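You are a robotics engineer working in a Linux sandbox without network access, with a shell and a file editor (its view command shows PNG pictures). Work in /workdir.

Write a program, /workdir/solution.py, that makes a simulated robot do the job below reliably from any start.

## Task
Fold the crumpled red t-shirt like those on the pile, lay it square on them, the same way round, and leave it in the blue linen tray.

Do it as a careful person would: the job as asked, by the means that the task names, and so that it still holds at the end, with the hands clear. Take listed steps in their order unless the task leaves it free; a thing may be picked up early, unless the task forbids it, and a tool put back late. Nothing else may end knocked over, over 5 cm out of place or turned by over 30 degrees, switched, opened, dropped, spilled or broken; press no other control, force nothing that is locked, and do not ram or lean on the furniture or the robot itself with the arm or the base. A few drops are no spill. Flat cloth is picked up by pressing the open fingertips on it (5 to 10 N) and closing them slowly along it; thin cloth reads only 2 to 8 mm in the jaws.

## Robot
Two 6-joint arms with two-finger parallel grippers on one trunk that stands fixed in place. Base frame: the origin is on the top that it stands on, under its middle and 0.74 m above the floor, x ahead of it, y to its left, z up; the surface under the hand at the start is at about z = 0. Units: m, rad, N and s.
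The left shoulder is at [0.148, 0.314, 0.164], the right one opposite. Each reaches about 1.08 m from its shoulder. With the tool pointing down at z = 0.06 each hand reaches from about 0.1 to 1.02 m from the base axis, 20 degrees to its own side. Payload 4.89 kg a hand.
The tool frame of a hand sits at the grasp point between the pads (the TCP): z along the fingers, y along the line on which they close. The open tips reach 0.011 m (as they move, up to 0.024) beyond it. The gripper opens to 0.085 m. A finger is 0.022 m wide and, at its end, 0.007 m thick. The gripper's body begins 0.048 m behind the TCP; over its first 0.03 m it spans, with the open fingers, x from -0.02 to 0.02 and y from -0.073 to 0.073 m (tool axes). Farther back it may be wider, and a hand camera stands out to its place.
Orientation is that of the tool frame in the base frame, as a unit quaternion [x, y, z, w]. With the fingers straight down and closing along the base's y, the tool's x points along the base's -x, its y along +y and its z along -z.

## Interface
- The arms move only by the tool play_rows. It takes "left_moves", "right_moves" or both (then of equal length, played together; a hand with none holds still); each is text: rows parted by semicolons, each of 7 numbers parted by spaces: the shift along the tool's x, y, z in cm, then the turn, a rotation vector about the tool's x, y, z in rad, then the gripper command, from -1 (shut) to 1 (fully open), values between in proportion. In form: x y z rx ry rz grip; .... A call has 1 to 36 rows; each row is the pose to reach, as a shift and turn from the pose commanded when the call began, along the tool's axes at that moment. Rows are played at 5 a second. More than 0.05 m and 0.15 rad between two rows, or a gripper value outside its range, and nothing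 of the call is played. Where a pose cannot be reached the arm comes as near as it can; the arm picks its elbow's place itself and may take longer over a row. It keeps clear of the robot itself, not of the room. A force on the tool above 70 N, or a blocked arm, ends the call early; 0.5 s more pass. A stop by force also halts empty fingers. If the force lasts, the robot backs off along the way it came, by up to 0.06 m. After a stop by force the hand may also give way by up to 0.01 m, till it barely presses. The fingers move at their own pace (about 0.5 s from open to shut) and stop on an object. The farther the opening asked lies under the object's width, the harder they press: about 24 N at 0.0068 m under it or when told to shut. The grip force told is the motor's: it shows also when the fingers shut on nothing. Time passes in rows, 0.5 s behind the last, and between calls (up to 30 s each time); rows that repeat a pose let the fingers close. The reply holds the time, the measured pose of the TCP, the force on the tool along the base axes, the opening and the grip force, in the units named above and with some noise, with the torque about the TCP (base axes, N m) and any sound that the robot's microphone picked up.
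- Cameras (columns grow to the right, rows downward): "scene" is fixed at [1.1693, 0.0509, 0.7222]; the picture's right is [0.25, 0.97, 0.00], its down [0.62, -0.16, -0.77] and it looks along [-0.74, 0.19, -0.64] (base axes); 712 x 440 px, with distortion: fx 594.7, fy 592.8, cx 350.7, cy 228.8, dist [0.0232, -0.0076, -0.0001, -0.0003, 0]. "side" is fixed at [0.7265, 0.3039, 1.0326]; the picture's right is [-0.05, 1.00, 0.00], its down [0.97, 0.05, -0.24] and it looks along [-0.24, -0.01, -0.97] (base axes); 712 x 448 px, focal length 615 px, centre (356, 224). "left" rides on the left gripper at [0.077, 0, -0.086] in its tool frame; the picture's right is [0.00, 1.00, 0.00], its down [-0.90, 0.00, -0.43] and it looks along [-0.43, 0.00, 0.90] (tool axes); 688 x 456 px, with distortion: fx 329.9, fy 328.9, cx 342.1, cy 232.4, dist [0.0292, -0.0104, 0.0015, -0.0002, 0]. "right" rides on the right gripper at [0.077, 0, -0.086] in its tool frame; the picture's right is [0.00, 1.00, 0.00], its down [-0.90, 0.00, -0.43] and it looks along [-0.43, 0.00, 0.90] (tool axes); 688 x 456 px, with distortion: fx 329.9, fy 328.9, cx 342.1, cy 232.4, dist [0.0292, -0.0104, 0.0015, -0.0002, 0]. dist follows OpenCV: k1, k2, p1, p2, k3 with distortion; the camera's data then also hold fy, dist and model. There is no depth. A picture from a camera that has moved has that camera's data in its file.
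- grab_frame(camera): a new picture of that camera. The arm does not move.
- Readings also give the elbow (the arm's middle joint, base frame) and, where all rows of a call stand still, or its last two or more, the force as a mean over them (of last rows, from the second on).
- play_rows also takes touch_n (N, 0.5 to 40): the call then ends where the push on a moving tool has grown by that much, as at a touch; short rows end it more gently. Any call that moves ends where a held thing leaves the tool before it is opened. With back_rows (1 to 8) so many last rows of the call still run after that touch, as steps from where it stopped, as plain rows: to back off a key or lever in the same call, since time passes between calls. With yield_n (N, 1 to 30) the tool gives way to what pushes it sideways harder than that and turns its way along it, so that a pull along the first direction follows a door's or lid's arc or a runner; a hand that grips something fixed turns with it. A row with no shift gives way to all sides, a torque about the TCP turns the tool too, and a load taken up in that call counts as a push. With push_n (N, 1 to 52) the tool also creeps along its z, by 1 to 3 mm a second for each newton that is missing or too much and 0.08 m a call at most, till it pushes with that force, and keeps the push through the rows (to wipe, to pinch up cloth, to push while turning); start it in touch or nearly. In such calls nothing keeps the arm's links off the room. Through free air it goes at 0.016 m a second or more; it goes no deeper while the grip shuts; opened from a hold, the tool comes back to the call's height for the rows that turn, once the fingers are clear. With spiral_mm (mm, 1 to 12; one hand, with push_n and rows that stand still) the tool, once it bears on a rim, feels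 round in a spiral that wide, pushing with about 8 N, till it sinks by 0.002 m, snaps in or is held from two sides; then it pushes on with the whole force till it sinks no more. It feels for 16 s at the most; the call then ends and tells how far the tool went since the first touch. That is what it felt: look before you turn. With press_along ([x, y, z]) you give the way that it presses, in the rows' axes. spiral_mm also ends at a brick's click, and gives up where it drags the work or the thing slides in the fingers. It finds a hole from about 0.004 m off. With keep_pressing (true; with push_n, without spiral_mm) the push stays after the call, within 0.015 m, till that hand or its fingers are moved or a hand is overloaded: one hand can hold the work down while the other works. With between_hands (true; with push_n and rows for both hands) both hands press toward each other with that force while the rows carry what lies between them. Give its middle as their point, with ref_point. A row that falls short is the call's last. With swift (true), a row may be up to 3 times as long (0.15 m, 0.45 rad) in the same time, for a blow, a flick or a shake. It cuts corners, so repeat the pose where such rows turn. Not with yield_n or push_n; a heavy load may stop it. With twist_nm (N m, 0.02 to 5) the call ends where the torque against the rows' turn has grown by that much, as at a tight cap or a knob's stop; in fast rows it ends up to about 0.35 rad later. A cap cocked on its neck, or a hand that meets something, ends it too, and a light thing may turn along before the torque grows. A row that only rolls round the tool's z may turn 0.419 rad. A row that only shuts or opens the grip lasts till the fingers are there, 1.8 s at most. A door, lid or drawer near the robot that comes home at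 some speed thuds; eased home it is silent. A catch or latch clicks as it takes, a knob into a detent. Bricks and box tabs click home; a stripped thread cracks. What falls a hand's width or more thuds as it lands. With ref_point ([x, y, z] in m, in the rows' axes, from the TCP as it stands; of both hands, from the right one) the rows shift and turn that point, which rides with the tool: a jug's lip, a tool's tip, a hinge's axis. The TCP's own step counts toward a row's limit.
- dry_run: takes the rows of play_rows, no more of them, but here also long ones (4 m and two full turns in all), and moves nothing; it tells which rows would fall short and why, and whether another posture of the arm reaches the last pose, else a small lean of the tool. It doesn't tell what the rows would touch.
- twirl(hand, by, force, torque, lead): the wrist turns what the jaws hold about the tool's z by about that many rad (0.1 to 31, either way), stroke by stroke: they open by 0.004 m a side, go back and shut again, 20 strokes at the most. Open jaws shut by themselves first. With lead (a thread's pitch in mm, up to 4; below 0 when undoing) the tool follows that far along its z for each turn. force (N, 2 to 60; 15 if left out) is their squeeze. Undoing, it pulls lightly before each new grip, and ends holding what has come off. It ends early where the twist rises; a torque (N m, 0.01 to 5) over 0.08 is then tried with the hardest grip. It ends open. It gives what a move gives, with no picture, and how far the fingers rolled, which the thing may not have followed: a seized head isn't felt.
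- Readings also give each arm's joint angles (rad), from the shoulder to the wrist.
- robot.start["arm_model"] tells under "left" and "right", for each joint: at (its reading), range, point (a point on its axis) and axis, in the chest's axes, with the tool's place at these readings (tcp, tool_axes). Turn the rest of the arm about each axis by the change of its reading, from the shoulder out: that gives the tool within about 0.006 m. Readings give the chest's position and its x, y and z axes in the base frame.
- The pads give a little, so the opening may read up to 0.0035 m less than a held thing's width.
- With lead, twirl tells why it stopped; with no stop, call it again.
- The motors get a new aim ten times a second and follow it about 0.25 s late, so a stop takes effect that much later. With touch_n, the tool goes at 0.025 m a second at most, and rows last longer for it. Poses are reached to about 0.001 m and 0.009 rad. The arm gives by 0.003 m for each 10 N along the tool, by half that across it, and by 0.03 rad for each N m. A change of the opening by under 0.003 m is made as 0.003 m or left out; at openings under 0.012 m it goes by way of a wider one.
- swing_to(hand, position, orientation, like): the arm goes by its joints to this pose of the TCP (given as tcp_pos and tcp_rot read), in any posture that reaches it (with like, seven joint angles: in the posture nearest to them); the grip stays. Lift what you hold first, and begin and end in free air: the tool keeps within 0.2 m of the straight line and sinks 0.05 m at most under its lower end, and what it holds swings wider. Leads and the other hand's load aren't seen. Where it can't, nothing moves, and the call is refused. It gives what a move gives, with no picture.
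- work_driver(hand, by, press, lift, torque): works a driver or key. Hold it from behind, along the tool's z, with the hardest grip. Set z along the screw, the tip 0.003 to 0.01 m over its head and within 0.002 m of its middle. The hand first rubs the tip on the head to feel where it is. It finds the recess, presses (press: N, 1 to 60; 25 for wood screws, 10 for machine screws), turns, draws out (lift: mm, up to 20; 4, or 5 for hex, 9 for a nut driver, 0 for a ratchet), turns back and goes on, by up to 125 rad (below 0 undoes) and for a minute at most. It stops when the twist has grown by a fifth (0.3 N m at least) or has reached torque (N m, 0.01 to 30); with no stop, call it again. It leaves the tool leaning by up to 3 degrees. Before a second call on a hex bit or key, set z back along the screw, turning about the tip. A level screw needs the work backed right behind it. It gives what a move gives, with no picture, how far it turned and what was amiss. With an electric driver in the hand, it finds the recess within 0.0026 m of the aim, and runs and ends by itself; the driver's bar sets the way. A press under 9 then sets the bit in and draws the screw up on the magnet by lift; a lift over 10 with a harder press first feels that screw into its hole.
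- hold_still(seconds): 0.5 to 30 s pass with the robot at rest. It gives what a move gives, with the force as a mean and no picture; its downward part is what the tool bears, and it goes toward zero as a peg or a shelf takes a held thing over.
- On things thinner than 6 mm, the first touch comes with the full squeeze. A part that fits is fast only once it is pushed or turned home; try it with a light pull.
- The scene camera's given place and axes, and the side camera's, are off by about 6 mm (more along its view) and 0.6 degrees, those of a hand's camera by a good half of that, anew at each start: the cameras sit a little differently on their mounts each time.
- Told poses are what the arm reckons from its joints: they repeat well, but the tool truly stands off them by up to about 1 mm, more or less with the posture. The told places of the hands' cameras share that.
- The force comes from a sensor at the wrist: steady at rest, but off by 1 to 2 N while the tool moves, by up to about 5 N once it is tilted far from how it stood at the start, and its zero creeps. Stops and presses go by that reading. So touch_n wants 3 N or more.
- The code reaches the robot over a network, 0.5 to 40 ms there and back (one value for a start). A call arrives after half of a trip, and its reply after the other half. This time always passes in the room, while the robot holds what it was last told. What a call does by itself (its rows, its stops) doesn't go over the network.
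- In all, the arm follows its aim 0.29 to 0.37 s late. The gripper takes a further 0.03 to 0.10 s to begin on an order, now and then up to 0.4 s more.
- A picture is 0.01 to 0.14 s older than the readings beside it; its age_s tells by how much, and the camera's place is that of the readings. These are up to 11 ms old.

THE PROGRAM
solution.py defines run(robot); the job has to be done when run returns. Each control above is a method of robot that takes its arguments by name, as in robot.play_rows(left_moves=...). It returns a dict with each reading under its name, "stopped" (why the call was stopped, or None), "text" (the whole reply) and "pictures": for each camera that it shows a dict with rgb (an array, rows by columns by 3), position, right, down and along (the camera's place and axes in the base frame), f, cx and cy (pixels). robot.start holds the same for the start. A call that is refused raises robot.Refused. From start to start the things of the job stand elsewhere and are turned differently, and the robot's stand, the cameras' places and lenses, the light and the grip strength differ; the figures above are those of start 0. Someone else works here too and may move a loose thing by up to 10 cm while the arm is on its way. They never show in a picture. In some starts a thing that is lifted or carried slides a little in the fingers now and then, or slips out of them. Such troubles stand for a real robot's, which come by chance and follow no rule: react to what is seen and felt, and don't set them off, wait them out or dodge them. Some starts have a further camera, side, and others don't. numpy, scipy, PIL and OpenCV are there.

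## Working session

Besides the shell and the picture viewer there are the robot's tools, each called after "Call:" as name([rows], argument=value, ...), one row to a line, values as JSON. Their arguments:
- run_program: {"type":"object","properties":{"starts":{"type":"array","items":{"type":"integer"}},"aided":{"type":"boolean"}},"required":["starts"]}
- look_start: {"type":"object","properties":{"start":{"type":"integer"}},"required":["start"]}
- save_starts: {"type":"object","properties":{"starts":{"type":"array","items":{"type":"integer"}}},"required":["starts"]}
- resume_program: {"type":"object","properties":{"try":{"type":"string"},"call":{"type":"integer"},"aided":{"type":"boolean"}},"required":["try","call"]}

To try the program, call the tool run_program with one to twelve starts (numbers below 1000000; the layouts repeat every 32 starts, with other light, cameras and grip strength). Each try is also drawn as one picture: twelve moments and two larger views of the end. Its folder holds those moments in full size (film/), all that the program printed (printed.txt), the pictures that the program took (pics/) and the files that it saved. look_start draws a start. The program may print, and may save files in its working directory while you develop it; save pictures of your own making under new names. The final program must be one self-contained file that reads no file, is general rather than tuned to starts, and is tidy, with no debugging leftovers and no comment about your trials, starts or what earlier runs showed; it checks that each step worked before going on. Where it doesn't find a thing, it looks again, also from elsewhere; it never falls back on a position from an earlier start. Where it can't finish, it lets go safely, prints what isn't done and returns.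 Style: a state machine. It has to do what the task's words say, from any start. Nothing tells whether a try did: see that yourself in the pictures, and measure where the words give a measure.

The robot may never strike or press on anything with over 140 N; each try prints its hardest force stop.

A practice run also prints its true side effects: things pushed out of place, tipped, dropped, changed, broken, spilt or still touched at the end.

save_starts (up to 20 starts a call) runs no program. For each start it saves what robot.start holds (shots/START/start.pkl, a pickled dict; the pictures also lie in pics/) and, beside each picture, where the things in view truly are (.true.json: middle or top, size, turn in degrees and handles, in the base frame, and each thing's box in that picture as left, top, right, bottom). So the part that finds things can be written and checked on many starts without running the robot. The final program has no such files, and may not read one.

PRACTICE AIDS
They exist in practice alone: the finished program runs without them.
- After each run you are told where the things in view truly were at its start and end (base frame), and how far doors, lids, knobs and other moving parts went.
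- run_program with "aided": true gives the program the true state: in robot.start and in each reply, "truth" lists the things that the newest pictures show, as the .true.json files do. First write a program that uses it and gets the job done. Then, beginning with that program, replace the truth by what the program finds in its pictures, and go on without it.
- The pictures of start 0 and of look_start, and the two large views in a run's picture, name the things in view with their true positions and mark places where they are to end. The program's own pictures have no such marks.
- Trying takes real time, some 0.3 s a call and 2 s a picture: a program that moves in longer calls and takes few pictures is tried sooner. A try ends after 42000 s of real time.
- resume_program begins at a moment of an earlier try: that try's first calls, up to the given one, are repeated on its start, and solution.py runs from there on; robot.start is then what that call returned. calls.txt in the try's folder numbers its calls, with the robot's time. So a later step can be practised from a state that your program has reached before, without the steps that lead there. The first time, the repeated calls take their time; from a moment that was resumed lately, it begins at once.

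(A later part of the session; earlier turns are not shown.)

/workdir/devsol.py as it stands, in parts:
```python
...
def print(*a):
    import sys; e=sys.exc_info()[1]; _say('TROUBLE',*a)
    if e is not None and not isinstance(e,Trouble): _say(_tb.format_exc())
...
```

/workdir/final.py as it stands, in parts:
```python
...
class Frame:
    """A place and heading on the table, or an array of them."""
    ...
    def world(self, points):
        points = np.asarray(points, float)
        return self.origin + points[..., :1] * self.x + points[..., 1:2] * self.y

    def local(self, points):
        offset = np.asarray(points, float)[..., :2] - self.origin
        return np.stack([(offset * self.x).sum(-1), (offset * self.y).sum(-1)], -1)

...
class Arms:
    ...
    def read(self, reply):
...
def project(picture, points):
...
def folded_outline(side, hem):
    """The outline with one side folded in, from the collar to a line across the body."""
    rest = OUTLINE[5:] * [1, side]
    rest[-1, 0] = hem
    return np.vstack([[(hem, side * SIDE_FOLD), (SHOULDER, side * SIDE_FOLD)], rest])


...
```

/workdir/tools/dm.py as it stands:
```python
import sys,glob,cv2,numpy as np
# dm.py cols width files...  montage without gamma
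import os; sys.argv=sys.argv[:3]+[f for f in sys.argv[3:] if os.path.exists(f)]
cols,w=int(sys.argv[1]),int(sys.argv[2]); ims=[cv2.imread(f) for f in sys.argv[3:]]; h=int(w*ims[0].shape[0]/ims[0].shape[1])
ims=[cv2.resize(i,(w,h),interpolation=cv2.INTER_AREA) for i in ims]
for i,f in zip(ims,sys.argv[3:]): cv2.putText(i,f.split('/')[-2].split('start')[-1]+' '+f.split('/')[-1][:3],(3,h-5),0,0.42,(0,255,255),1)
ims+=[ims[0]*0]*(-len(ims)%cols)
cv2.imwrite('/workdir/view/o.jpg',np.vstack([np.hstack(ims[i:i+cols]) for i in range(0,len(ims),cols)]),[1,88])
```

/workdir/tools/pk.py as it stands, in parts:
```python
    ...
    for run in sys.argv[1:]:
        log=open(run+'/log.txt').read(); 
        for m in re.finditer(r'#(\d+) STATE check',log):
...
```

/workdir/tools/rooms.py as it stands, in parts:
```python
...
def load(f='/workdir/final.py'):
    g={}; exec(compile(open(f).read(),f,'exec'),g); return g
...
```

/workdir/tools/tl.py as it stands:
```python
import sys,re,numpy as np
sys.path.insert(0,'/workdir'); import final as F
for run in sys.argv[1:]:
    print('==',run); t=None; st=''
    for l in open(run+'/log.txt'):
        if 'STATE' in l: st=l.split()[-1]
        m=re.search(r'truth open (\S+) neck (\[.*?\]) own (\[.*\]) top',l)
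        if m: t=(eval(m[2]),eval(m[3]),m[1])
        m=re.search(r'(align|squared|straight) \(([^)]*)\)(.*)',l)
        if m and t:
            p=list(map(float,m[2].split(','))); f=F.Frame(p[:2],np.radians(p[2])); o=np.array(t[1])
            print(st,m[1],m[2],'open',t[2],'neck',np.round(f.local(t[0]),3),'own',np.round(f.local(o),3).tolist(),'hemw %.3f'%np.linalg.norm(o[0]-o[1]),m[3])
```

```bash
cd /workdir; cat sim/world.py; cat sim/t5.py
```

```text
"""Stand-in for the robot and the room, on the quick cloth model."""
import sys, os, json, pickle, math, glob, time, numpy as np, cv2
from scipy.spatial.transform import Rotation as Rot, Slerp
import cloth as C
from cloth import X,V,W,PIN,PT,NOC,UV,tri,K,BOX,CNT,CYL,FH
ns={}; exec(open('/workdir/exp/base.py').read(),ns); arm,apart,tipf=ns['arm'],ns['apart'],ns['tip']
H=('left','right'); CAM=np.array([[0,1,0],[-0.9027,0,-0.4303],[-0.4303,0,0.9027]]).T
RED=(150,72,74)
def texture(front):
    t=np.zeros((700,760,3),np.uint8); t[:]=RED; P=lambda x,y:(int(380+x*1000),int(y*1000))
    if front:
        cv2.rectangle(t,P(-.055,.455),P(.055,.475),(215,220,205),-1); cv2.circle(t,P(0,.465),38,(215,220,205),-1); cv2.circle(t,P(0,.465),32,(215,190,75),-1)
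        for x in np.arange(-.092,.09,.0125): cv2.rectangle(t,P(x,.394),P(x+.007,.41),(200,190,180),-1)
        cv2.ellipse(t,P(0,.65),(73,90),0,180,360,(125,60,62),3)
    for s in(-1,1): cv2.line(t,P(s*.242,.412),P(s*.2,.618),(115,62,64),2)
    return t
TEX=[texture(0),texture(1)]
def boxtris(c,ax,h,n=1):
    out=[]; g=np.linspace(-1,1,n+1)
    for a in range(3):
        b,d=(a+1)%3,(a+2)%3
        for s in(-1,1):
            p=lambda i,j:c+ax[a]*h[a]*s+ax[b]*h[b]*g[i]+ax[d]*h[d]*g[j]
            for i in range(n):
                for j in range(n): out+=[[p(i,j),p(i+1,j),p(i+1,j+1)],[p(i,j),p(i+1,j+1),p(i,j+1)]]
    return np.array(out)
def axes(a): return np.array([[math.cos(a),math.sin(a),0],[-math.sin(a),math.cos(a),0],[0,0,1]])
class World:
    class Refused(Exception): pass
    def __init__(s,st,out=None,slip=0.0):
        s.rg=rg=np.random.default_rng(st); s.st=st; s.out=out; s.slip=slip; s.notes=[]; s.frames=[]; s.t=0.0; s.npic=0; s.asleep=0
        base=pickle.load(open(f'/workdir/shots/{st%32}/start.pkl','rb'))
        th=sum([json.load(open(g))['things'] for g in glob.glob(f'/workdir/shots/{st%32}/pics/*.true.json')],[])
        p=max([x for x in th if x['name']=='folded staff t-shirt'],key=lambda x:x['centre'][2]); heap=[x for x in th if x['name']=='red staff t-shirt'][0]['centre']
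        s.pile=np.array(p['centre'][:2]+[0.]); s.pa=axes(math.radians(p['yaw']-90)); A=s.ta=axes(-math.pi/4 if p['yaw']<70 else 0.)
        u,w,_=A@s.pile; far=u+rg.uniform(0.215,0.27); far=max(far,0.79) if p['yaw']>70 else far; left=w+rg.uniform(0.175,0.19)
        s.boxes=[(A[0]*(far-0.465)+A[1]*(left-0.59)+[0,0,-0.02],A,np.array([0.465,0.59,0.02]),(222,230,220),14),(s.pile+[0,0,0.0045],s.pa,np.array([0.195,0.16,0.0045]),(85,120,170),3),
                 (s.pile+s.pa[0]*0.015+[0,0,0.025],s.pa,np.array([0.171,0.143,0.018]),RED,3),(np.array([0,0,-0.84]),np.eye(3),np.array([3,3,0.1]),(130,135,128),16),
                 (A[0]*(far-0.275-0.6)+A[1]*(left+0.35)+[0,0,0.1],A,np.array([0.6,0.35,0.02]),(100,140,130),8)]
        for k,(c,ax,h,_,_) in enumerate(s.boxes): BOX[k,0,:3]=c; BOX[k,1:3,:3]=ax[:2]; BOX[k,3,:3]=h
        CNT[3]=len(s.boxes); CYL[:3]=[[0.06,0.42,0.24,0.075],[0.06,-0.42,0.24,0.075],[0,0,0.3,0.035]]
        T=[boxtris(c,ax,h,n) for c,ax,h,_,n in s.boxes]; s.col=np.vstack([np.tile(b[3],(len(t),1)) for b,t in zip(s.boxes,T)]); s.static=np.vstack(T)
        o=np.array([[-.143,.303],[.143,.303],[.143,.64],[.073,.675],[0,.66],[-.073,.675],[-.143,.64]]); s.puv=np.array([[[0,.45],o[k],o[(k+1)%7]] for k in range(7)])
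        s.ptri=s.pile+(0.489-s.puv[...,1:])*s.pa[0]+s.puv[...,:1]*s.pa[1]+[0,0,0.0435]
        s.cams={k:{a:b for a,b in v.items() if a!='rgb'}|{'shape':v['rgb'].shape[:2]} for k,v in base['pictures'].items()}
        s.err={k:(rg.normal(0,0.002 if k in H else 0.0035,3),Rot.from_rotvec(rg.normal(0,0.0035 if k in H else 0.006,3))) for k in s.cams}
        s.gain=rg.uniform(0.7,1.1)*rg.uniform(0.94,1.06,3)
        s.p={h:np.array(base[h+'_tcp_pos'],float) for h in H}; s.R={h:Rot.from_quat(base[h+'_tcp_rot']) for h in H}
        s.gap={h:0.085 for h in H}; s.g={h:1.0 for h in H}; s.hold={h:None for h in H}; s.F={h:np.zeros(3) for h in H}; s.base=base; s.home=s.pile.copy()
        s.crumple(heap); s.start=dict(base,**s.reply(None)); s.start['pictures']={c:s.picture(c) for c in s.cams}
    def crumple(s,at):
        f=f'/workdir/sim/heaps/{s.st}.npy'; rg=s.rg; PIN[:]=-1; W[:]=1; NOC[:]=0; V[:]=0; C.XR[:]=9
        if os.path.exists(f): X[:]=np.load(f); return
        rg=np.random.default_rng(s.st+999); a=rg.uniform(0,6.28); q=(UV-[0,0.34])@axes(a)[:2,:2]; n=CNT[3]; keep=BOX[0].copy(); BOX[0,3,:2]=5; CNT[3]=1; cy=CYL.copy(); CYL[:]=9
        X[:,0]=0.5+0.03*np.sin(q[:,0]*14+a); X[:,1]=q[:,0]*0.95; X[:,2]=q[:,1]+0.5; i=np.argmin(np.linalg.norm(q-[rg.uniform(-.15,.15),rg.uniform(.1,.3)],axis=1)); PIN[i]=2; W[i]=0; PT[i]=X[i]
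        d=C.PAR[2]; C.PAR[2]=5
        for k in range(120): K['step'](10)
        for k in range(400):
            PT[i,2]-=0.004; PT[i,:2]+=0.002*np.array([math.cos(k*0.06+a),math.sin(k*0.05)]); K['step'](10)
            if PT[i,2]<0.13: break
        PIN[:]=-1; W[:]=1
        for k in range(100): K['step'](10)
        X[:,:2]+=np.array(at[:2])-(X[:,:2].min(0)+X[:,:2].max(0))/2; C.PAR[2]=d; CNT[3]=n; BOX[0]=keep; CYL[:]=cy; V[:]=0
        for k in range(60): K['step'](10)
        os.makedirs('/workdir/sim/heaps',exist_ok=True); np.save(f,X)
    def note(s,m):
        if not s.notes or s.notes[-1][1][:14]!=m[:14]: s.notes.append((round(s.t,1),m))
    def render(s,pos,M,f,cx,cy,shape,own=None):
        if getattr(s,'dirty',0): s.static=np.vstack([boxtris(c,ax,h,n) for c,ax,h,_,n in s.boxes]); s.dirty=False
        h,w=shape; parts=[X[tri,:3],s.ptri,s.static]; col=[np.tile(RED,(len(tri)+7,1)),s.col]
        ang=np.linspace(0,2*math.pi,9); ring=np.cos(ang)[:,None]*M[:,0]+np.sin(ang)[:,None]*M[:,1]
        for k in (H if own!='none' else ()):
            S=arm(k,s.p[k],s.R[k])[0][:-3]; S=S[:-9] if own==k else S
            T=np.array([[[q[:3],q[:3]+ring[j]*q[3],q[:3]+ring[j+1]*q[3]] for j in range(8)] for q in S]).reshape(-1,3,3); parts.append(T); col.append(np.tile((150,155,155),(len(T),1)))
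            A=s.R[k].as_matrix().T; tp=tipf(s.gap[k]/0.0425-1)
            for sg in(-1,1):
                for c,hh in(([0,sg*(s.gap[k]/2+0.0035),tp-0.019],[0.011,0.0035,0.019]),([0,sg*(s.gap[k]/2+0.012),tp-0.045],[0.012,0.009,0.02])):
                    parts.append(boxtris(s.p[k]+np.array(c)@A,A,hh)); col.append(np.tile((35,36,36),(12,1)))
        parts.append(boxtris(np.array([-0.03,0,0.4]),np.eye(3),[0.015,0.015,0.4],3)); col.append(np.tile((60,65,80),(108,1)))
        T=np.vstack(parts); col=np.vstack(col).astype('f4'); q=(T-pos)@M; z=np.where(q[...,2]>0.012,1/np.maximum(q[...,2],1e-6),-1); n=len(T)
        C.RT[:n,:,0]=np.clip(q[...,0]*z*f+cx,-1e5,1e5); C.RT[:n,:,1]=np.clip(q[...,1]*z*f+cy,-1e5,1e5); C.RT[:n,:,2]=z; C.ZB[:]=0; C.ID[:]=n-1; K['raster'](n,w,h)
        I=C.ID[:h,:w]; B=C.BA[:h,:w,:3]; N=np.cross(T[:,1]-T[:,0],T[:,2]-T[:,0]); N/=np.linalg.norm(N,axis=1)[:,None]+1e-12; face=(N*(pos-T[:,0])).sum(1)>0; N[~face]*=-1
        im=col[I]; m=I<len(tri)+7; uv=(np.vstack([UV[tri],s.puv])[I[m]]*B[m][...,None]).sum(1); face[len(tri):]=True
        r,c=np.clip((uv[:,1]*1000).astype(int),0,699),np.clip((uv[:,0]*1000+380).astype(int),0,759)
        im[m]=np.where(face[I[m]][:,None],TEX[1][r,c],TEX[0][r,c]); im*=(0.68+0.32*N@[0.2,0.15,0.97])[I][...,None]
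        d=1/np.maximum(C.ZB[:h,:w],0.2); im*=(1-np.clip((d-cv2.GaussianBlur(d,(0,0),3))*40,0,0.3))[...,None]
        return im
    def picture(s,c):
        k=dict(s.cams[c]); shape=k.pop('shape')
        if c in H: M=s.R[c].as_matrix()@CAM; pos=s.p[c]+s.R[c].apply([0.077,0,-0.086])
        else: M=np.array([k['right'],k['down'],k['along']]).T; pos=np.array(k['position'])
        k.update(position=pos.tolist(),right=M[:,0].tolist(),down=M[:,1].tolist(),along=M[:,2].tolist(),fy=k['f'],dist=np.zeros(5))
        e,r=s.err[c]; im=s.render(pos+M@e,M@r.as_matrix(),k['f'],k['cx'],k['cy'],shape,c)
        k['rgb']=np.clip(cv2.GaussianBlur(im*s.gain,(0,0),0.7)+s.rg.normal(0,2,im.shape),0,255).astype(np.uint8); return k
    def film(s,tag=''):
        if s.out is None: return
        t=np.array([0.45,0.08,0.15]); pos=t+s.ta[0]*1.1+s.ta[1]*-0.55+[0,0,1.0]; al=(t-pos)/np.linalg.norm(t-pos); rt=np.cross(al,[0,0,1]); rt/=np.linalg.norm(rt)
        im=s.render(pos,np.stack([rt,np.cross(al,rt),al],1),400,175,135,(250,350)).clip(0,255).astype(np.uint8)
        cv2.putText(im,f'{s.t:.1f} {tag}',(3,12),0,0.42,(255,255,0),1); s.frames.append(im)
    def top(s,c=None,f=560):
        c=np.array([0.45,0.08,0]) if c is None else c
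        im=s.render(c+[0,0,1.6],np.array([[0,-1,0],[-1,0,0],[0,0,-1.]]).T,f,175,125,(250,350),'none').clip(0,255).astype(np.uint8)
        return im
    def grab_frame(s,camera):
        if camera not in s.cams: raise s.Refused('no such camera')
        s.npic+=1; return {'pictures':{camera:s.picture(camera)},'stopped':None}
    def reply(s,stop,text=''):
        o={'stopped':stop,'text':text,'clock':round(s.t,1),'pictures':{}}
        for h in H:
            o[h+'_tcp_pos']=s.p[h].round(4).tolist(); o[h+'_tcp_rot']=s.R[h].as_quat().round(4).tolist(); o[h+'_force']=(s.F[h]+s.rg.normal(0,0.4,3)).round(1).tolist(); o[h+'_finger_gap']=round(s.gap[h],4)
        return o
    def ground(s,p):
        for c,ax,h,_,_ in s.boxes[2::-1]:
            if (np.abs(ax[:2]@(p-c))<h[:2]).all(): return c[2]+h[2]
        return -0.74
    def drop(s,h):
        m=PIN==H.index(h); PIN[m]=-1; W[m]=1; s.hold[h]=None; s.free=s.t
    def shove(s):
        for h in H:
            tp=tipf(s.gap[h]/0.0425-1); t=s.p[h]+s.R[h].apply([0,0,tp])
            if t[2]<0.012 and s.gap[h]>0.05 and s.hold[h] is None:
                q=s.pa[:2]@(t-s.pile); e=np.array([0.206,0.171])-np.abs(q)
                if (e>0).all():
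                    a=e.argmin(); d=-np.sign(q[a])*e[a]*s.pa[a]
                    if e[a]>0.012: s.note('HIT tray from above'); continue
                    on=(np.abs((X[:,:3]-s.pile)@s.pa[:2].T)<[0.2,0.165]).all(1)&(X[:,2]>0.008)
                    if on.mean()>0.7: on[:]=True
                    X[on,:3]+=d; s.pile=s.pile+d; s.ptri=s.ptri+d; s.dirty=True
                    for k in(1,2): s.boxes[k]=(s.boxes[k][0]+d,*s.boxes[k][1:]); BOX[k,0,:3]+=d
    def tick(s,ms=20):
        s.t+=ms/1000; lost=False; s.shove()
        for k,h in enumerate(H):
            want=(s.g[h]+1)*0.0425; old=s.gap[h]; s.gap[h]=float(np.clip(want,old-0.17*ms/1000,old+0.17*ms/1000)); tp=tipf(s.gap[h]/0.0425-1); M=s.R[h].as_matrix()
            if s.hold[h] is None and s.gap[h]<old-1e-5 and want<0.056 and old>0.012 and s.p[h][2]-s.ground(s.p[h])<0.055:
                q=(X[:,:3]-s.p[h])@M; m=np.flatnonzero((np.abs(q[:,0])<0.017)&(np.abs(q[:,1])<old/2+0.006)&(q[:,2]>-0.03)&(q[:,2]<tp+0.009)&(PIN<0))
                if len(m):
                    a=q[m].copy(); b=a.copy(); b[:,1]*=0.08; b[:,2]=np.minimum(a[:,2]+0.024-tp,0.024)-np.clip(old/2-np.abs(a[:,1]),0,1)*0.9-0.002
                    s.hold[h]=(m,a,b,old); PIN[m]=k; W[m]=0
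            if s.hold[h] is not None:
                m,a,b,g0=s.hold[h]; s.gap[h]=max(s.gap[h],0.003)
                if s.gap[h]>old+1e-5 and s.gap[h]>0.012: s.drop(h)
                elif np.linalg.norm(s.F[h])>25 and s.p[h][2]>0.1 or (s.p[h][2]>0.15 and s.rg.random()<s.slip*ms/1000): s.drop(h); lost=True; s.note(f'slip {h} {np.linalg.norm(s.F[h]):.0f} N')
                else:
                    f=min(1,(g0-s.gap[h])/(g0-0.003)); PT[m,:3]=(a+(b-a)*f)@M.T+s.p[h]; PT[m,2]=np.maximum(PT[m,2],s.ground(s.p[h])+0.002)
        P=X[PIN>=0,:3]; NOC[:]=0
        if len(P): NOC[:]=np.linalg.norm(X[:,None,:3]-P[None],axis=2).min(1)<0.012
        moving=len(P) and np.abs(PT[PIN>=0]-X[PIN>=0]).max()>2e-5
        s.asleep=0 if moving or np.sort(np.abs(V).max(1))[-8]>0.012 or getattr(s,'free',0)>s.t-0.3 else s.asleep+1
        if s.asleep<10:
            FH[:]=0; K['step'](ms); s.busy=getattr(s,'busy',0)+ms/1000
            for k,h in enumerate(H): s.F[h]+=0.3*(-FH[k,:3]*(0.16/C.N)/C.DT/(ms/1000)*-1-s.F[h])
        return lost
    def check(s,h,p,R):
        S,sl,q=arm(h,p,R)
        if sl<0 or abs(q['q6'])>3.05 or q['q3']>2.86 or q['s5']<0.17 or q['r']<0.15: s.note(f"unreach {h} {np.round(p,2)} {sl:.3f} "+' '.join(f'{a}={b:.2f}' for a,b in q.items()))
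        body=S[S[:,3]>0.029][8:]
        for i,(c,ax,hh,_,_) in enumerate(s.boxes):
            d=(np.linalg.norm(np.maximum(np.abs((body[:,:3]-c)@ax.T)-hh,0),axis=1)-body[:,3]).min()
            if d<0: s.note(f'HIT box{i} {h} {d:.3f} at {np.round(p,2)}')
        d=np.hypot(S[:,0]+0.1*S[:,2],S[:,1])-S[:,3]-0.03
        if d.min()<0: s.note(f'HIT mast {h} {d.min():.3f}')
        t=p+R.apply([0,0,0.022])
        if t[2]<s.ground(t)-0.008 and s.g[h]<0.3: s.note(f'HIT tips {h} {t[2]-s.ground(t):.3f}')
        return S
    def hold_still(s,seconds):
        for k in range(int(seconds/0.02)): s.tick()
        return s.reply(None)
    def play_rows(s,left_moves=None,right_moves=None,swift=False,touch_n=None,push_n=None,**kw):
        path={}
        if push_n:
            for h,m in zip(H,(left_moves,right_moves)):
                if m: z=s.R[h].apply([0,0,1]); t=s.p[h]+0.022*z; s.p[h]=s.p[h]+z*(s.ground(t)+0.001-t[2])/z[2]
        for h,m in zip(H,(left_moves,right_moves)):
            if not m: continue
            r=np.array([[float(x) for x in l.split()] for l in m.split(';')]); P=np.vstack([s.p[h],s.p[h]+s.R[h].apply(r[:,:3]/100)]); R=s.R[h]*Rot.from_rotvec(np.vstack([[0,0,0],r[:,3:6]])); f=3 if swift else 1
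            if len(r)>36 or np.linalg.norm(np.diff(P,axis=0),axis=1).max()>0.05*f or (R[:-1].inv()*R[1:]).magnitude().max()>0.15*f or np.abs(r[:,6]).max()>1: raise s.Refused('rows')
            path[h]=(P,R,r[:,6]); n=len(r)
        for k in range(1,n+1):
            d=apart(*[s.check(h,*((path[h][0][k],path[h][1][k]) if h in path else (s.p[h],s.R[h]))) for h in H])
            if d<0: s.note(f'HIT arms {d:.3f}')
        dur=np.full(n,0.2)
        if touch_n: dur=np.maximum(dur,np.max([np.linalg.norm(np.diff(P,axis=0),axis=1) for P,_,_ in path.values()],0)/0.025)
        ts=np.r_[0,np.cumsum(dur)]; sl={h:Slerp(ts,path[h][1]) for h in path}; end=ts[-1]; t=0; stop=None; F0={h:s.F[h].copy() for h in H}; kern=np.linspace(0.1,0.46,10)
        while t<end+0.5:
            t+=0.02; tt=np.clip(t-kern,0,end)
            for h,(P,R,g) in path.items():
                s.p[h]=np.array([np.interp(tt,ts,P[:,j]).mean() for j in range(3)]); s.R[h]=sl[h](tt.mean().clip(0,ts[-1]))
                s.g[h]=g[min(n-1,max(0,int(np.searchsorted(ts,min(max(t-0.08,0),end)))-1))]
            if s.tick() and not stop: stop='the held thing left the tool'; end=min(end,t)
            if touch_n and not stop and any(np.linalg.norm(s.F[h]-F0[h])>touch_n for h in path): stop='touch'; end=min(end,t)
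            if s.out and s.t-getattr(s,'shot',-9)>getattr(s,'every',2.0): s.shot=s.t; s.film(getattr(s,'tag',''))
        return s.reply(stop)
    def verdict(s):
        q=(X[:,:3]-s.pile)@s.pa.T; lo,hi=q.min(0),q.max(0); e=np.r_[-0.186-lo[0],hi[0]-0.186,-0.143-lo[1],hi[1]-0.143]*100
        m=np.zeros((500,500),np.uint8)
        for t in (q[tri,:2]*500+250).round().astype('i4'): cv2.fillConvexPoly(m,t,1)
        fill=m.sum()/250000/np.prod((hi-lo)[:2]); neck=q[np.argmin(np.linalg.norm(UV-[0,0.632],axis=1))]
        d=np.argmin(np.linalg.norm(UV[tri].mean(1)-[0,0.465],axis=1)); up=np.cross(q[tri[d,1]]-q[tri[d,0]],q[tri[d,2]]-q[tri[d,0]])[2]>0
        ok=np.abs(e).max()<2.5 and abs(e[0]+e[1])<2.5 and abs(e[2]+e[3])<2.5 and fill>0.87 and up and neck[0]<-0.14 and abs(neck[1])<0.03 and hi[2]<0.1
        ok=ok and np.linalg.norm(s.pile-s.home)<0.05
        return ok,f"tray {np.linalg.norm(s.pile-s.home):.3f} edges(near far right left) {e.round(1)} fill {fill:.2f} neck {neck.round(3)} up {up} top {hi[2]:.3f}"
    def save(s,name,cols=5):
        f=s.frames+[np.zeros_like(s.frames[0])]*(-len(s.frames)%cols)
        cv2.imwrite(name,np.vstack([np.hstack(f[i:i+cols]) for i in range(0,len(f),cols)])[:,:,::-1],[1,85])
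from world import *
w=World(22,out=1); w.every=99; b=ns['Bot'](w); b.log=lambda *a:None; down=ns['down']; ns['apart']=lambda a,b:1
X[:,0]=0.5+UV[:,0]; X[:,1]=0.2-UV[:,1]; X[:,2]=0.003; V[:]=0   # face down, collar at -y, side A (u<0) near
at=lambda u,v:X[np.argmin(np.linalg.norm(UV-[u,v],axis=1)),:3].astype(float)
P=lambda h,x,y,z,yaw=1.57:{h:([x,y,z],down(yaw if h=='left' else -yaw))}
def two(l,r,**k): return dict(P('left',*l),**P('right',*r),**k)
def take(pts,z=0.0215,**k):
    at=lambda zz,**k:dict({h:([p[0],p[1],zz],down(p[2])) for h,p in pts.items()},**k)
    b.go('p',at(0.1,g=0),at(z,v=0.04),at(z,n=2),at(z,g=-1),at(z+0.002,n=3))
take(dict(left=(0.27,0.188,1.57),right=(0.16,-0.325,-1.57))); w.frames=[]
xf=0.357
legs=[two((xf-0.087*math.cos(a),0.188,0.025+0.04*math.sin(a)),(xf-0.197*math.cos(a),-0.325,0.025+0.11*math.sin(a)),v=0.045) for a in np.linspace(0,math.pi,9)[1:]]
legs[-1]=two((xf+0.065,0.188,0.03),(xf+0.175,-0.325,0.035),v=0.045)
b.go('f',*legs); b.release('left','right'); w.frames.append(w.top(np.array([0.5,-0.1,0])))
x0=np.percentile(X[:,0],1); print(x0,at(0,.3)); hb=at(.242,0); y0=0.188; y1=0.2-0.6
take(dict(right=(x0+0.012,0.188,-1.57),left=(hb[0]-0.012,0.188,1.57)))
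b.go('h',*[two((hb[0]-0.012,(y0+y1)/2+(y0-y1)/2*math.cos(a),0.035+0.2*math.sin(a)),(x0+0.012,(y0+y1)/2+(y0-y1)/2*math.cos(a),0.035+0.2*math.sin(a)),v=0.08) for a in np.linspace(0,math.pi,9)[1:]])
b.release('left','right'); w.frames.append(w.top(np.array([0.5,-0.1,0])))
m=X[:,0]<x0+0.035; yf=X[m,1].max(); xx=X[m&(X[:,1]>yf-0.04),0].min(); print(yf,xx,yf-X[:,1].min()); S=X.copy(),V.copy(),dict(w.p),dict(w.R),dict(w.gap),dict(w.g); 
def M(c,a,z,**k):
    e=np.array([math.cos(a),math.sin(a),0]); return dict(left=(np.array([*c,z])+e*ww/2,down(a)),right=(np.array([*c,z])-e*ww/2,down(a+math.pi)),**k)
w.frames+=[w.frames[0]*0]*3
for pull,over in ((0.0,0.15),(0.012,0.15),(0.012,0.19)):
    X[:],V[:]=S[:2]; w.p,w.R,w.gap,w.g=map(dict,S[2:]); b.last=w.reply(None); b.sync()
    take(dict(left=(xx+0.01,yf-0.016,1.57),right=(x0+0.01,y1+0.003,-1.57)),z=0.024); ww=np.linalg.norm(b.p['left']-b.p['right'])+pull; print(ww)
    c=(b.p['left']+b.p['right'])[:2]/2; p=w.pile; xm=p[0]+0.186-0.018-ww/2
    b.go('lift',M(c+[0.1,0],1.57,0.25,v=0.06),M(c+[0.2,0],1.57,0.58,v=0.07),M([xm,p[1]-0.1],0,0.58,v=0.06)); w.hold_still(1); w.film(); print(w.F)
    zt=0.043+0.02
    b.go('z',M([xm,p[1]-0.08],0,zt+0.49,v=0.03),M([xm,p[1]+over],0,zt+0.29,v=0.04),M([xm,p[1]+over],0,zt+0.27,v=0.04)); w.film()
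    b.go('z',M([xm,p[1]+0.02],0,zt+0.18,v=0.04)); w.film(); b.go('z',M([xm,p[1]-0.121],0,zt+0.025,v=0.04)); w.film(); b.release('left','right'); w.hold_still(0.5)
    w.frames.append(w.top(p,800)); print(w.verdict())
w.save('/workdir/view/o.jpg',5)
```

```bash
cd /workdir; rm -f view/o.jpg; cat tools/vw.py; cat > tools/ms.py <<'E'
# ms.py runs... : the half folded shirt at its last measure, in the shirt's frame, with grasps and truth
import sys,glob,re,pickle,cv2,numpy as np
sys.path.insert(0,'/workdir'); import final as F
out=[]
for run in sys.argv[1:]:
  for st in sorted(glob.glob(run+'/s*_fetch_tray.pkl')):
    J=pickle.load(open(st,'rb'))['job']; fr=F.Frame(*J['shirt'][1:]); n=int(st.split('/')[-1][1:4]); side=J['side']
    fs=[f for f in sorted(glob.glob(run+'/r*_measure*.jpg')) if n-6<int(f.split('/')[-1][1:4])<=n]; res=0.00095
    x,y=np.meshgrid(np.arange(0.70,0.24,-res),np.arange(0.18,-0.28,-res),indexing='ij'); P=fr.world(np.stack([x,side*y],-1)); best=None
    for f in fs:
        pic,clear=pickle.load(open(f[:-4]+'.pkl','rb')); im=cv2.imread(f); clear=cv2.imdecode(clear,0)
        px,d=F.project(pic,np.dstack([P,np.full(x.shape,0.012)]).astype(np.float32)); px=px.astype(np.float32)
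        k=cv2.remap(clear,px,None,0); o=cv2.remap(im,px,None,cv2.INTER_CUBIC); sc=k.mean()-0.3*np.linalg.norm(np.array(pic['position'])-[*fr.world([0.47,0]),0])
        if best is None or sc>best[0]: best=sc,o
    o=best[1].astype('f4'); red=o[...,2]>1.4*o[...,1]; o=(255*np.clip(o/np.median(o[...,2][red])*0.72,0,1)**1.3).astype('u1')
    to=lambda p:np.round(np.c_[(0.18-side*p[:,1])/res,(0.70-p[:,0])/res]).astype(np.int32)
    cv2.polylines(o,[to(F.folded_outline(side,0.282))],True,(0,255,255),1)
    for p in to(np.array(J['grasps'])): cv2.circle(o,tuple(map(int,p)),5,(0,255,0),1)
    for p in to(fr.local(J['laid'])): cv2.circle(o,tuple(map(int,p)),5,(255,255,0),1)
    log=open(run+'/log.txt').read(); m=[m for m in re.finditer(r'#(\d+) +truth open \S+ neck (\[.*?\]) own (\[\[.*?\]\])',log) if int(m[1])<=n]
    if m:
        q=fr.local([eval(m[-1][2])]+eval(m[-1][3])); print(run,side,'grasps',np.round(J['grasps'],3).tolist(),'truth',q.round(3).tolist())
        for p in to(q): cv2.circle(o,tuple(map(int,p)),3,(255,0,255),-1)
    cv2.putText(o,run.split('/')[-1],(4,16),0,0.55,(0,0,255),2); out.append(o)
out+=[out[0]*0]*(-len(out)%4)
cv2.imwrite('/workdir/view/o.jpg',np.vstack([np.hstack(out[i:i+4]) for i in range(0,len(out),4)]),[1,88])
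E
python3 tools/ms.py runs/012_start{0,21,3,7} runs/013_start{11,13,7,8}
```

```text
import sys,glob,pickle,re,cv2,numpy as np
sys.path.insert(0,'/workdir'); import final as F
def view(f):
    pic,clear=pickle.load(open(f[:-4]+'.pkl','rb')); pic['rgb']=cv2.imread(f)[:,:,::-1]; clear=cv2.imdecode(clear,0)
    v=F.View.__new__(F.View); v.picture=pic; rgb=cv2.GaussianBlur(pic['rgb'].astype(np.float32),(0,0),0.7); p=rgb[clear>0][::7]
    lo,hi=np.percentile(p.min(1),[80,95]); v.layers=np.dstack([rgb/p[(p.min(1)>=lo)&(p.min(1)<=hi)].mean(0),clear]).astype(np.float32); return v
if __name__=='__main__':
  for run,a,b in(('0','r100_fetch_tray0','r116_finish0'),('21','r088_fetch_tray0','r104_finish0'),('3','r080_fetch_tray0','r096_finish0')):
    d=f'/workdir/runs/012_start{run}/'; log=open(d+'log.txt').read(); p=re.findall(r'pile \(([^)]*)\)',log)[-1].split(','); pile=F.Frame([float(p[0]),float(p[1])],np.radians(float(p[2])))
    for f in(a,b): v=[view(d+f+'.jpg')]; print(run,f,F.packet_flaws(v,pile),F.area(F.Plan(v,0.055).yellow))
runs/012_start0 -1 grasps [[0.566, -0.102], [0.318, -0.112]] truth [[0.635, 0.014], [0.588, -0.08], [0.505, 0.216], [0.513, 0.163], [0.448, 0.017]]
runs/012_start21 -1 grasps [[0.601, -0.108], [0.348, -0.111]] truth [[0.631, -0.002], [0.635, -0.129], [0.487, 0.244], [0.506, 0.113], [0.492, 0.036]]
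runs/012_start3 1 grasps [[0.588, 0.107], [0.344, 0.107]] truth [[0.632, 0.009], [0.472, -0.215], [0.571, 0.124], [0.468, -0.039], [0.522, -0.077]]
runs/012_start7 1 grasps [[0.575, 0.11], [0.332, 0.108]] truth [[0.633, 0.003], [0.533, -0.239], [0.602, 0.072], [0.501, -0.05], [0.498, -0.106]]
runs/013_start11 -1 grasps [[0.519, -0.111], [0.316, -0.108]] truth [[0.639, -0.002], [0.492, -0.139], [0.494, 0.242], [0.527, 0.117], [0.521, 0.052]]
runs/013_start13 1 grasps [[0.573, 0.11], [0.345, 0.111]] truth [[0.633, 0.016], [0.526, -0.204], [0.568, 0.082], [0.474, -0.04], [0.529, -0.043]]
runs/013_start7 1 grasps [[0.559, 0.111], [0.338, 0.112]] truth [[0.637, 0.014], [0.542, -0.211], [0.585, 0.079], [0.484, -0.032], [0.535, -0.082]]
runs/013_start8 1 grasps [[0.56, 0.112], [0.324, 0.116]] truth [[0.644, -0.011], [0.554, -0.2], [0.57, 0.07], [0.505, -0.032], [0.536, -0.111]]
```

View /workdir/view/o.jpg

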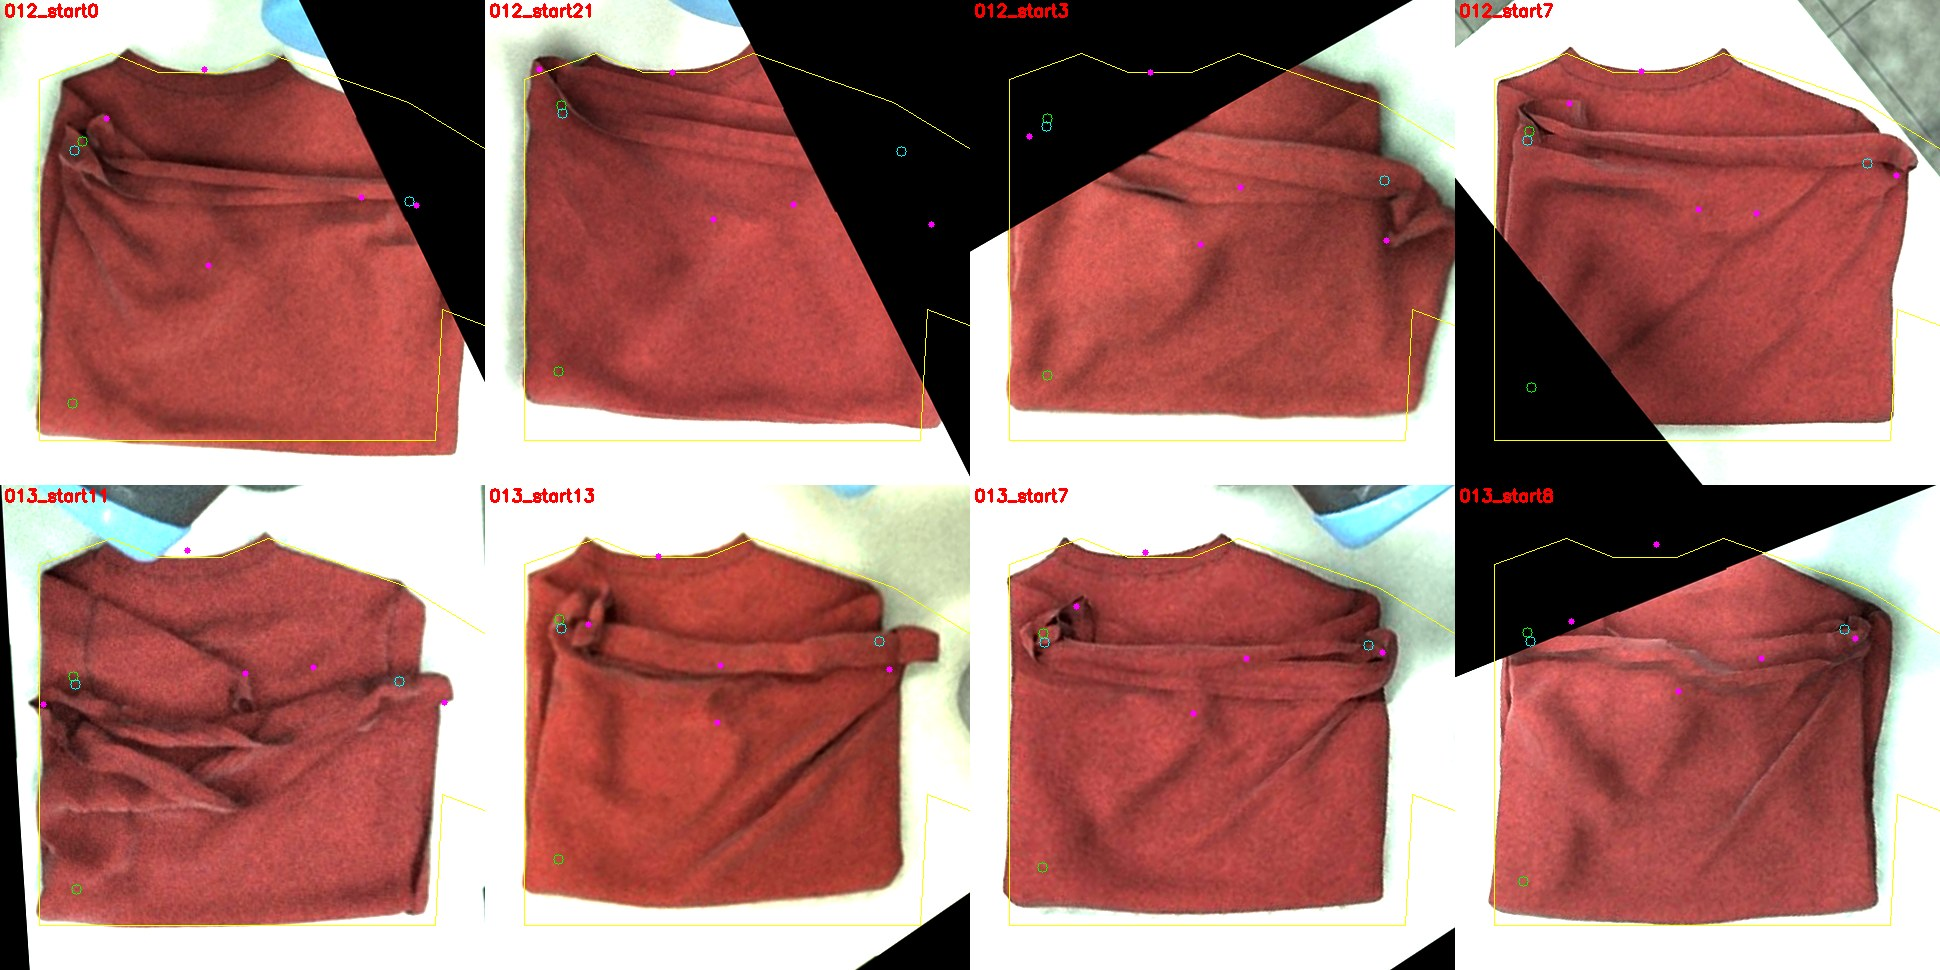

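```bash
cd /workdir; awk '/STATE drape/{p=1} p' runs/013_start13/log.txt | head -14 | cut -c1-220; for s in 0 21 3; do awk '/STATE drape/{p=1} p' runs/012_start$s/log.txt | head -11 | cut -c1-220; done; python3 tools/tl.py runs/013_start7 runs/012_start0
```

```text
 9419s t=246.7 #122 STATE drape
 9492s t=255.9 #123   play  | [0.468, -0.136, 0.034] F[2.2, 0.0, 2.0] g0.0597 | [0.341, -0.317, 0.033] F[0.8, 0.1, 0.7] g0.0601
 9929s t=263.5 #124   play  | [0.445, -0.129, 0.029] F[0.2, -1.1, 10.5] g0.0079 | [0.319, -0.314, 0.026] F[3.5, -1.1, 8.6] g0.0076
10002s t=265.1 #126   play  | [0.364, -0.062, 0.186] F[1.9, -0.6, 1.2] g0.0073 | [0.235, -0.248, 0.187] F[1.4, 0.2, -0.2] g0.005
10008s t=265.1 #128     truth open 0.23 neck [0.179, -0.283, 0.054] own [[0.077, -0.087, 0.027], [0.183, -0.179, 0.036], [0.243, -0.133, 0.014], [0.21, -0.179, 0.007]] top 0.187
10008s t=265.1 #128   left_behind False scoop 0.033 0.45 0.027 truth [0.179, -0.283, 0.054]
10219s t=270.2 #129   play  | [0.691, 0.312, 0.572] F[-2.1, -1.3, -2.1] g0.0069 | [0.456, 0.305, 0.566] F[3.6, -0.7, -0.4] g0.0043
10476s t=275.1 #131   play  | [0.695, 0.364, 0.084] F[-2.3, -3.7, 3.4] g0.0076 | [0.453, 0.377, 0.081] F[2.9, -0.9, -1.6] g0.0043
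10563s t=277.0 #133   play  | [0.697, 0.388, 0.19] F[1.5, -1.6, -1.2] g0.0238 | [0.453, 0.393, 0.191] F[0.1, 0.5, -0.3] g0.0231
10563s t=277.0 #133 STATE check
10574s t=279.5 #134   play  | [0.553, 0.215, 0.529] F[0.6, -0.9, -0.7] g0.0851 | [0.4, -0.418, 0.449] F[0.4, 0.0, 0.0] g0.0851
10576s t=279.5 #135     truth open 0.28 neck [0.422, 0.265, 0.045] own [[0.673, 0.3, 0.045], [0.667, 0.161, 0.057], [0.56, 0.211, 0.048], [0.552, 0.298, 0.044]] top 0.1
10576s t=279.5 #135     TRUTH [{'name': 'red staff t-shirt', 'centre': [0.633, 0.238, 0.06], 'corners': [[0.439, 0.383, 0.056], [0.427, 0.123, 0.056], [0.76, 0.117, 0.069], [0.732, 0.382, 0.075]], 'top_z': 0.1, 'own_corn
10576s t=279.5 #135   tray (0.559,0.239,179.4) seen 1.00
 4568s t=201.7 #100 STATE drape
 4594s t=205.1 #101   play  | [0.349, 0.066, 0.036] F[-0.5, -1.6, 0.5] g0.0598 | [0.134, -0.045, 0.034] F[-0.4, -0.3, 0.9] g0.0595
 4731s t=208.9 #102   play  | [0.364, 0.046, 0.03] F[0.1, -1.6, 8.4] g0.0084 | [0.147, -0.066, 0.028] F[-0.4, -1.2, 8.7] g0.0046
 4807s t=210.9 #104   play  | [0.405, -0.045, 0.185] F[-1.2, -1.3, -0.6] g0.0073 | [0.187, -0.163, 0.186] F[-0.2, -0.1, -1.7] g0.0046
 4815s t=210.9 #106     truth open 0.28 neck [0.137, -0.23, 0.027] own [[0.186, -0.217, 0.153], [0.327, -0.346, 0.038], [0.307, -0.297, 0.001], [0.303, -0.15, 0.031]] top 0.189
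 4815s t=210.9 #106   left_behind False scoop 0.033 0.45 0.027 truth [0.137, -0.23, 0.027]
 4974s t=215.9 #107   play  | [0.673, 0.227, 0.575] F[-3.2, -1.6, 0.7] g0.0066 | [0.416, 0.223, 0.571] F[0.9, 1.3, 1.1] g0.0038
 5159s t=220.9 #109   play  | [0.682, 0.176, 0.081] F[-2.1, 1.7, 1.5] g0.0066 | [0.423, 0.192, 0.081] F[2.5, 1.3, 1.9] g0.0038
 5222s t=222.9 #111   play  | [0.678, 0.159, 0.192] F[0.3, 0.3, 0.2] g0.0241 | [0.418, 0.172, 0.191] F[-0.2, 0.6, 0.9] g0.0241
 5222s t=222.9 #111 STATE check
 5230s t=225.2 #112   play  | [0.536, 0.497, 0.448] F[-0.6, -0.4, 0.8] g0.0851 | [0.536, 0.103, 0.45] F[0.1, 0.2, 0.7] g0.0847
 3735s t=170.1 #88 STATE drape
 3759s t=173.3 #89   play  | [0.368, -0.002, 0.033] F[-0.6, -0.2, 1.5] g0.0604 | [0.149, -0.116, 0.034] F[-0.7, 0.3, 3.8] g0.0604
 3861s t=176.2 #90   play  | [0.379, -0.024, 0.028] F[-0.3, -0.3, 12.0] g0.0084 | [0.163, -0.136, 0.028] F[-1.7, 3.0, 12.3] g0.0072
 3925s t=177.9 #92   play  | [0.427, -0.116, 0.185] F[-2.0, -0.4, 0.5] g0.0072 | [0.205, -0.232, 0.186] F[1.7, 1.2, 0.5] g0.0068
 3930s t=177.9 #94     truth open 0.28 neck [0.187, -0.282, 0.037] own [[0.169, -0.261, 0.176], [0.421, -0.414, 0.009], [0.345, -0.306, 0.001], [0.326, -0.235, 0.015]] top 0.19
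 3930s t=177.9 #94   left_behind False scoop 0.033 0.45 0.027 truth [0.187, -0.282, 0.037]
 4087s t=182.5 #95   play  | [0.765, 0.08, 0.567] F[-4.4, -1.8, 1.5] g0.0068 | [0.51, 0.049, 0.57] F[2.8, 0.4, -1.0] g0.006
 4346s t=187.3 #97   play  | [0.778, 0.026, 0.081] F[-1.3, 1.3, 1.9] g0.0064 | [0.513, 0.01, 0.081] F[0.9, 1.3, 1.0] g0.006
 4403s t=189.2 #99   play  | [0.776, 0.008, 0.19] F[-0.7, 0.3, -0.4] g0.0236 | [0.513, -0.009, 0.191] F[-0.3, -0.7, -0.4] g0.024
 4403s t=189.2 #99 STATE check
 4409s t=191.2 #100   play  | [0.637, 0.338, 0.447] F[-1.2, -0.1, 0.3] g0.0852 | [0.639, -0.054, 0.449] F[0.3, -0.8, -0.8] g0.0852
 3405s t=155.3 #80 STATE drape
 3424s t=158.5 #81   play  | [0.523, -0.139, 0.035] F[-1.1, 0.0, -0.5] g0.0601 | [0.408, -0.343, 0.034] F[-0.3, -0.3, 0.6] g0.0596
 3543s t=161.9 #82   play  | [0.502, -0.127, 0.03] F[-1.5, 1.0, 8.4] g0.0088 | [0.388, -0.328, 0.029] F[-0.5, 0.7, 13.3] g0.0076
 3612s t=163.6 #84   play  | [0.416, -0.072, 0.185] F[-0.9, -0.6, -1.7] g0.0071 | [0.296, -0.28, 0.184] F[0.8, 0.6, 0.8] g0.0061
 3617s t=163.6 #86     truth open 0.27 neck [0.251, -0.312, 0.039] own [[0.152, -0.07, 0.026], [0.298, -0.271, 0.177], [0.302, -0.149, 0.014], [0.247, -0.181, 0.005]] top 0.188
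 3617s t=163.6 #86   left_behind False scoop 0.033 0.45 0.027 truth [0.251, -0.312, 0.039]
 3771s t=168.7 #87   play  | [0.764, 0.289, 0.57] F[-3.7, -1.1, -0.9] g0.0063 | [0.514, 0.253, 0.567] F[3.5, -2.4, -2.5] g0.0061
 3972s t=173.8 #89   play  | [0.769, 0.323, 0.081] F[-2.7, -2.4, 4.9] g0.0067 | [0.511, 0.307, 0.077] F[1.5, -1.8, 2.7] g0.0053
 4034s t=176.0 #91   play  | [0.768, 0.342, 0.19] F[0.2, 0.0, -0.5] g0.0229 | [0.506, 0.321, 0.189] F[-1.3, -1.6, 1.2] g0.0231
 4034s t=176.0 #91 STATE check
 4041s t=178.3 #92   play  | [0.643, 0.388, 0.449] F[0.0, 0.0, 0.4] g0.0853 | [0.643, -0.004, 0.45] F[-0.4, 0.1, -0.7] g0.0848
== runs/013_start7
assess align 0.512,0.196,-120.7 open 0.86 neck [0.638 0.007] own [[-0.009, -0.192], [-0.012, 0.221], [0.488, 0.334], [0.531, -0.081]] hemw 0.413  mm [2, 4, 3, 3, 2, 3, 3, 3, 6, 4, 2, 2, 6, 5, 8, 5, 6, 12, 50, 48, 46, 44, 41, 31, 27, 23, 14, 17, 14, 12, 11, 10, 9, 8, 9, 10]
fold_side straight 0.521,0.191,-121.7 open 0.86 neck [0.638 0.008] own [[-0.006, -0.202], [-0.015, 0.211], [0.482, 0.332], [0.533, -0.082]] hemw 0.413  side 1
fold_hem squared 0.530,0.189,-122.3 open 0.66 neck [0.638 0.012] own [[-0.003, -0.201], [-0.002, 0.095], [0.482, -0.028], [0.533, -0.08]] hemw 0.297  side 1
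measure squared 0.544,0.197,-122.9 open 0.35 neck [0.637 0.013] own [[0.542, -0.212], [0.585, 0.078], [0.484, -0.032], [0.536, -0.082]] hemw 0.294  side 1
== runs/012_start0
assess align 0.694,0.087,-150.8 open 0.87 neck [0.644 0.004] own [[-0.018, -0.194], [-0.001, 0.24], [0.529, 0.152], [0.474, -0.311]] hemw 0.434  mm [3, 8, 10, 7, 3, 2, 3, 5, 6, 6, 7, 3, 5, 3, 6, 3, 6, 11, 3, 4, 8, 14, 18, 22, 26, 30, 32, 15, 13, 10, 6, 3, 5, 13, 19, 21]
fold_hem squared 0.693,0.099,-150.8 open 0.72 neck [0.647 0.005] own [[-0.012, -0.092], [-0.006, 0.238], [0.533, 0.16], [0.463, 0.014]] hemw 0.330  bulge 0.002
measure squared 0.697,0.074,-154.0 open 0.4 neck [0.634 0.014] own [[0.588, -0.08], [0.505, 0.216], [0.512, 0.163], [0.448, 0.017]] hemw 0.307  bulge 0.001
```

```bash
cd /workdir; rm -f view/o.jpg; python3 tools/dm.py 3 640 runs/013_start11/{d08_fold_side,c078_fold_side,d09_fold_hem,c087_fold_hem,c110_drape}.jpg $(ls runs/013_start13/c*_drape.jpg | sed -n 4p) runs/013_start7/c093_drape.jpg $(ls runs/013_start8/c*_drape.jpg | sed -n 4p) $(ls runs/012_start0/c*_drape.jpg | sed -n 4p)
```

```text
(no output)
```

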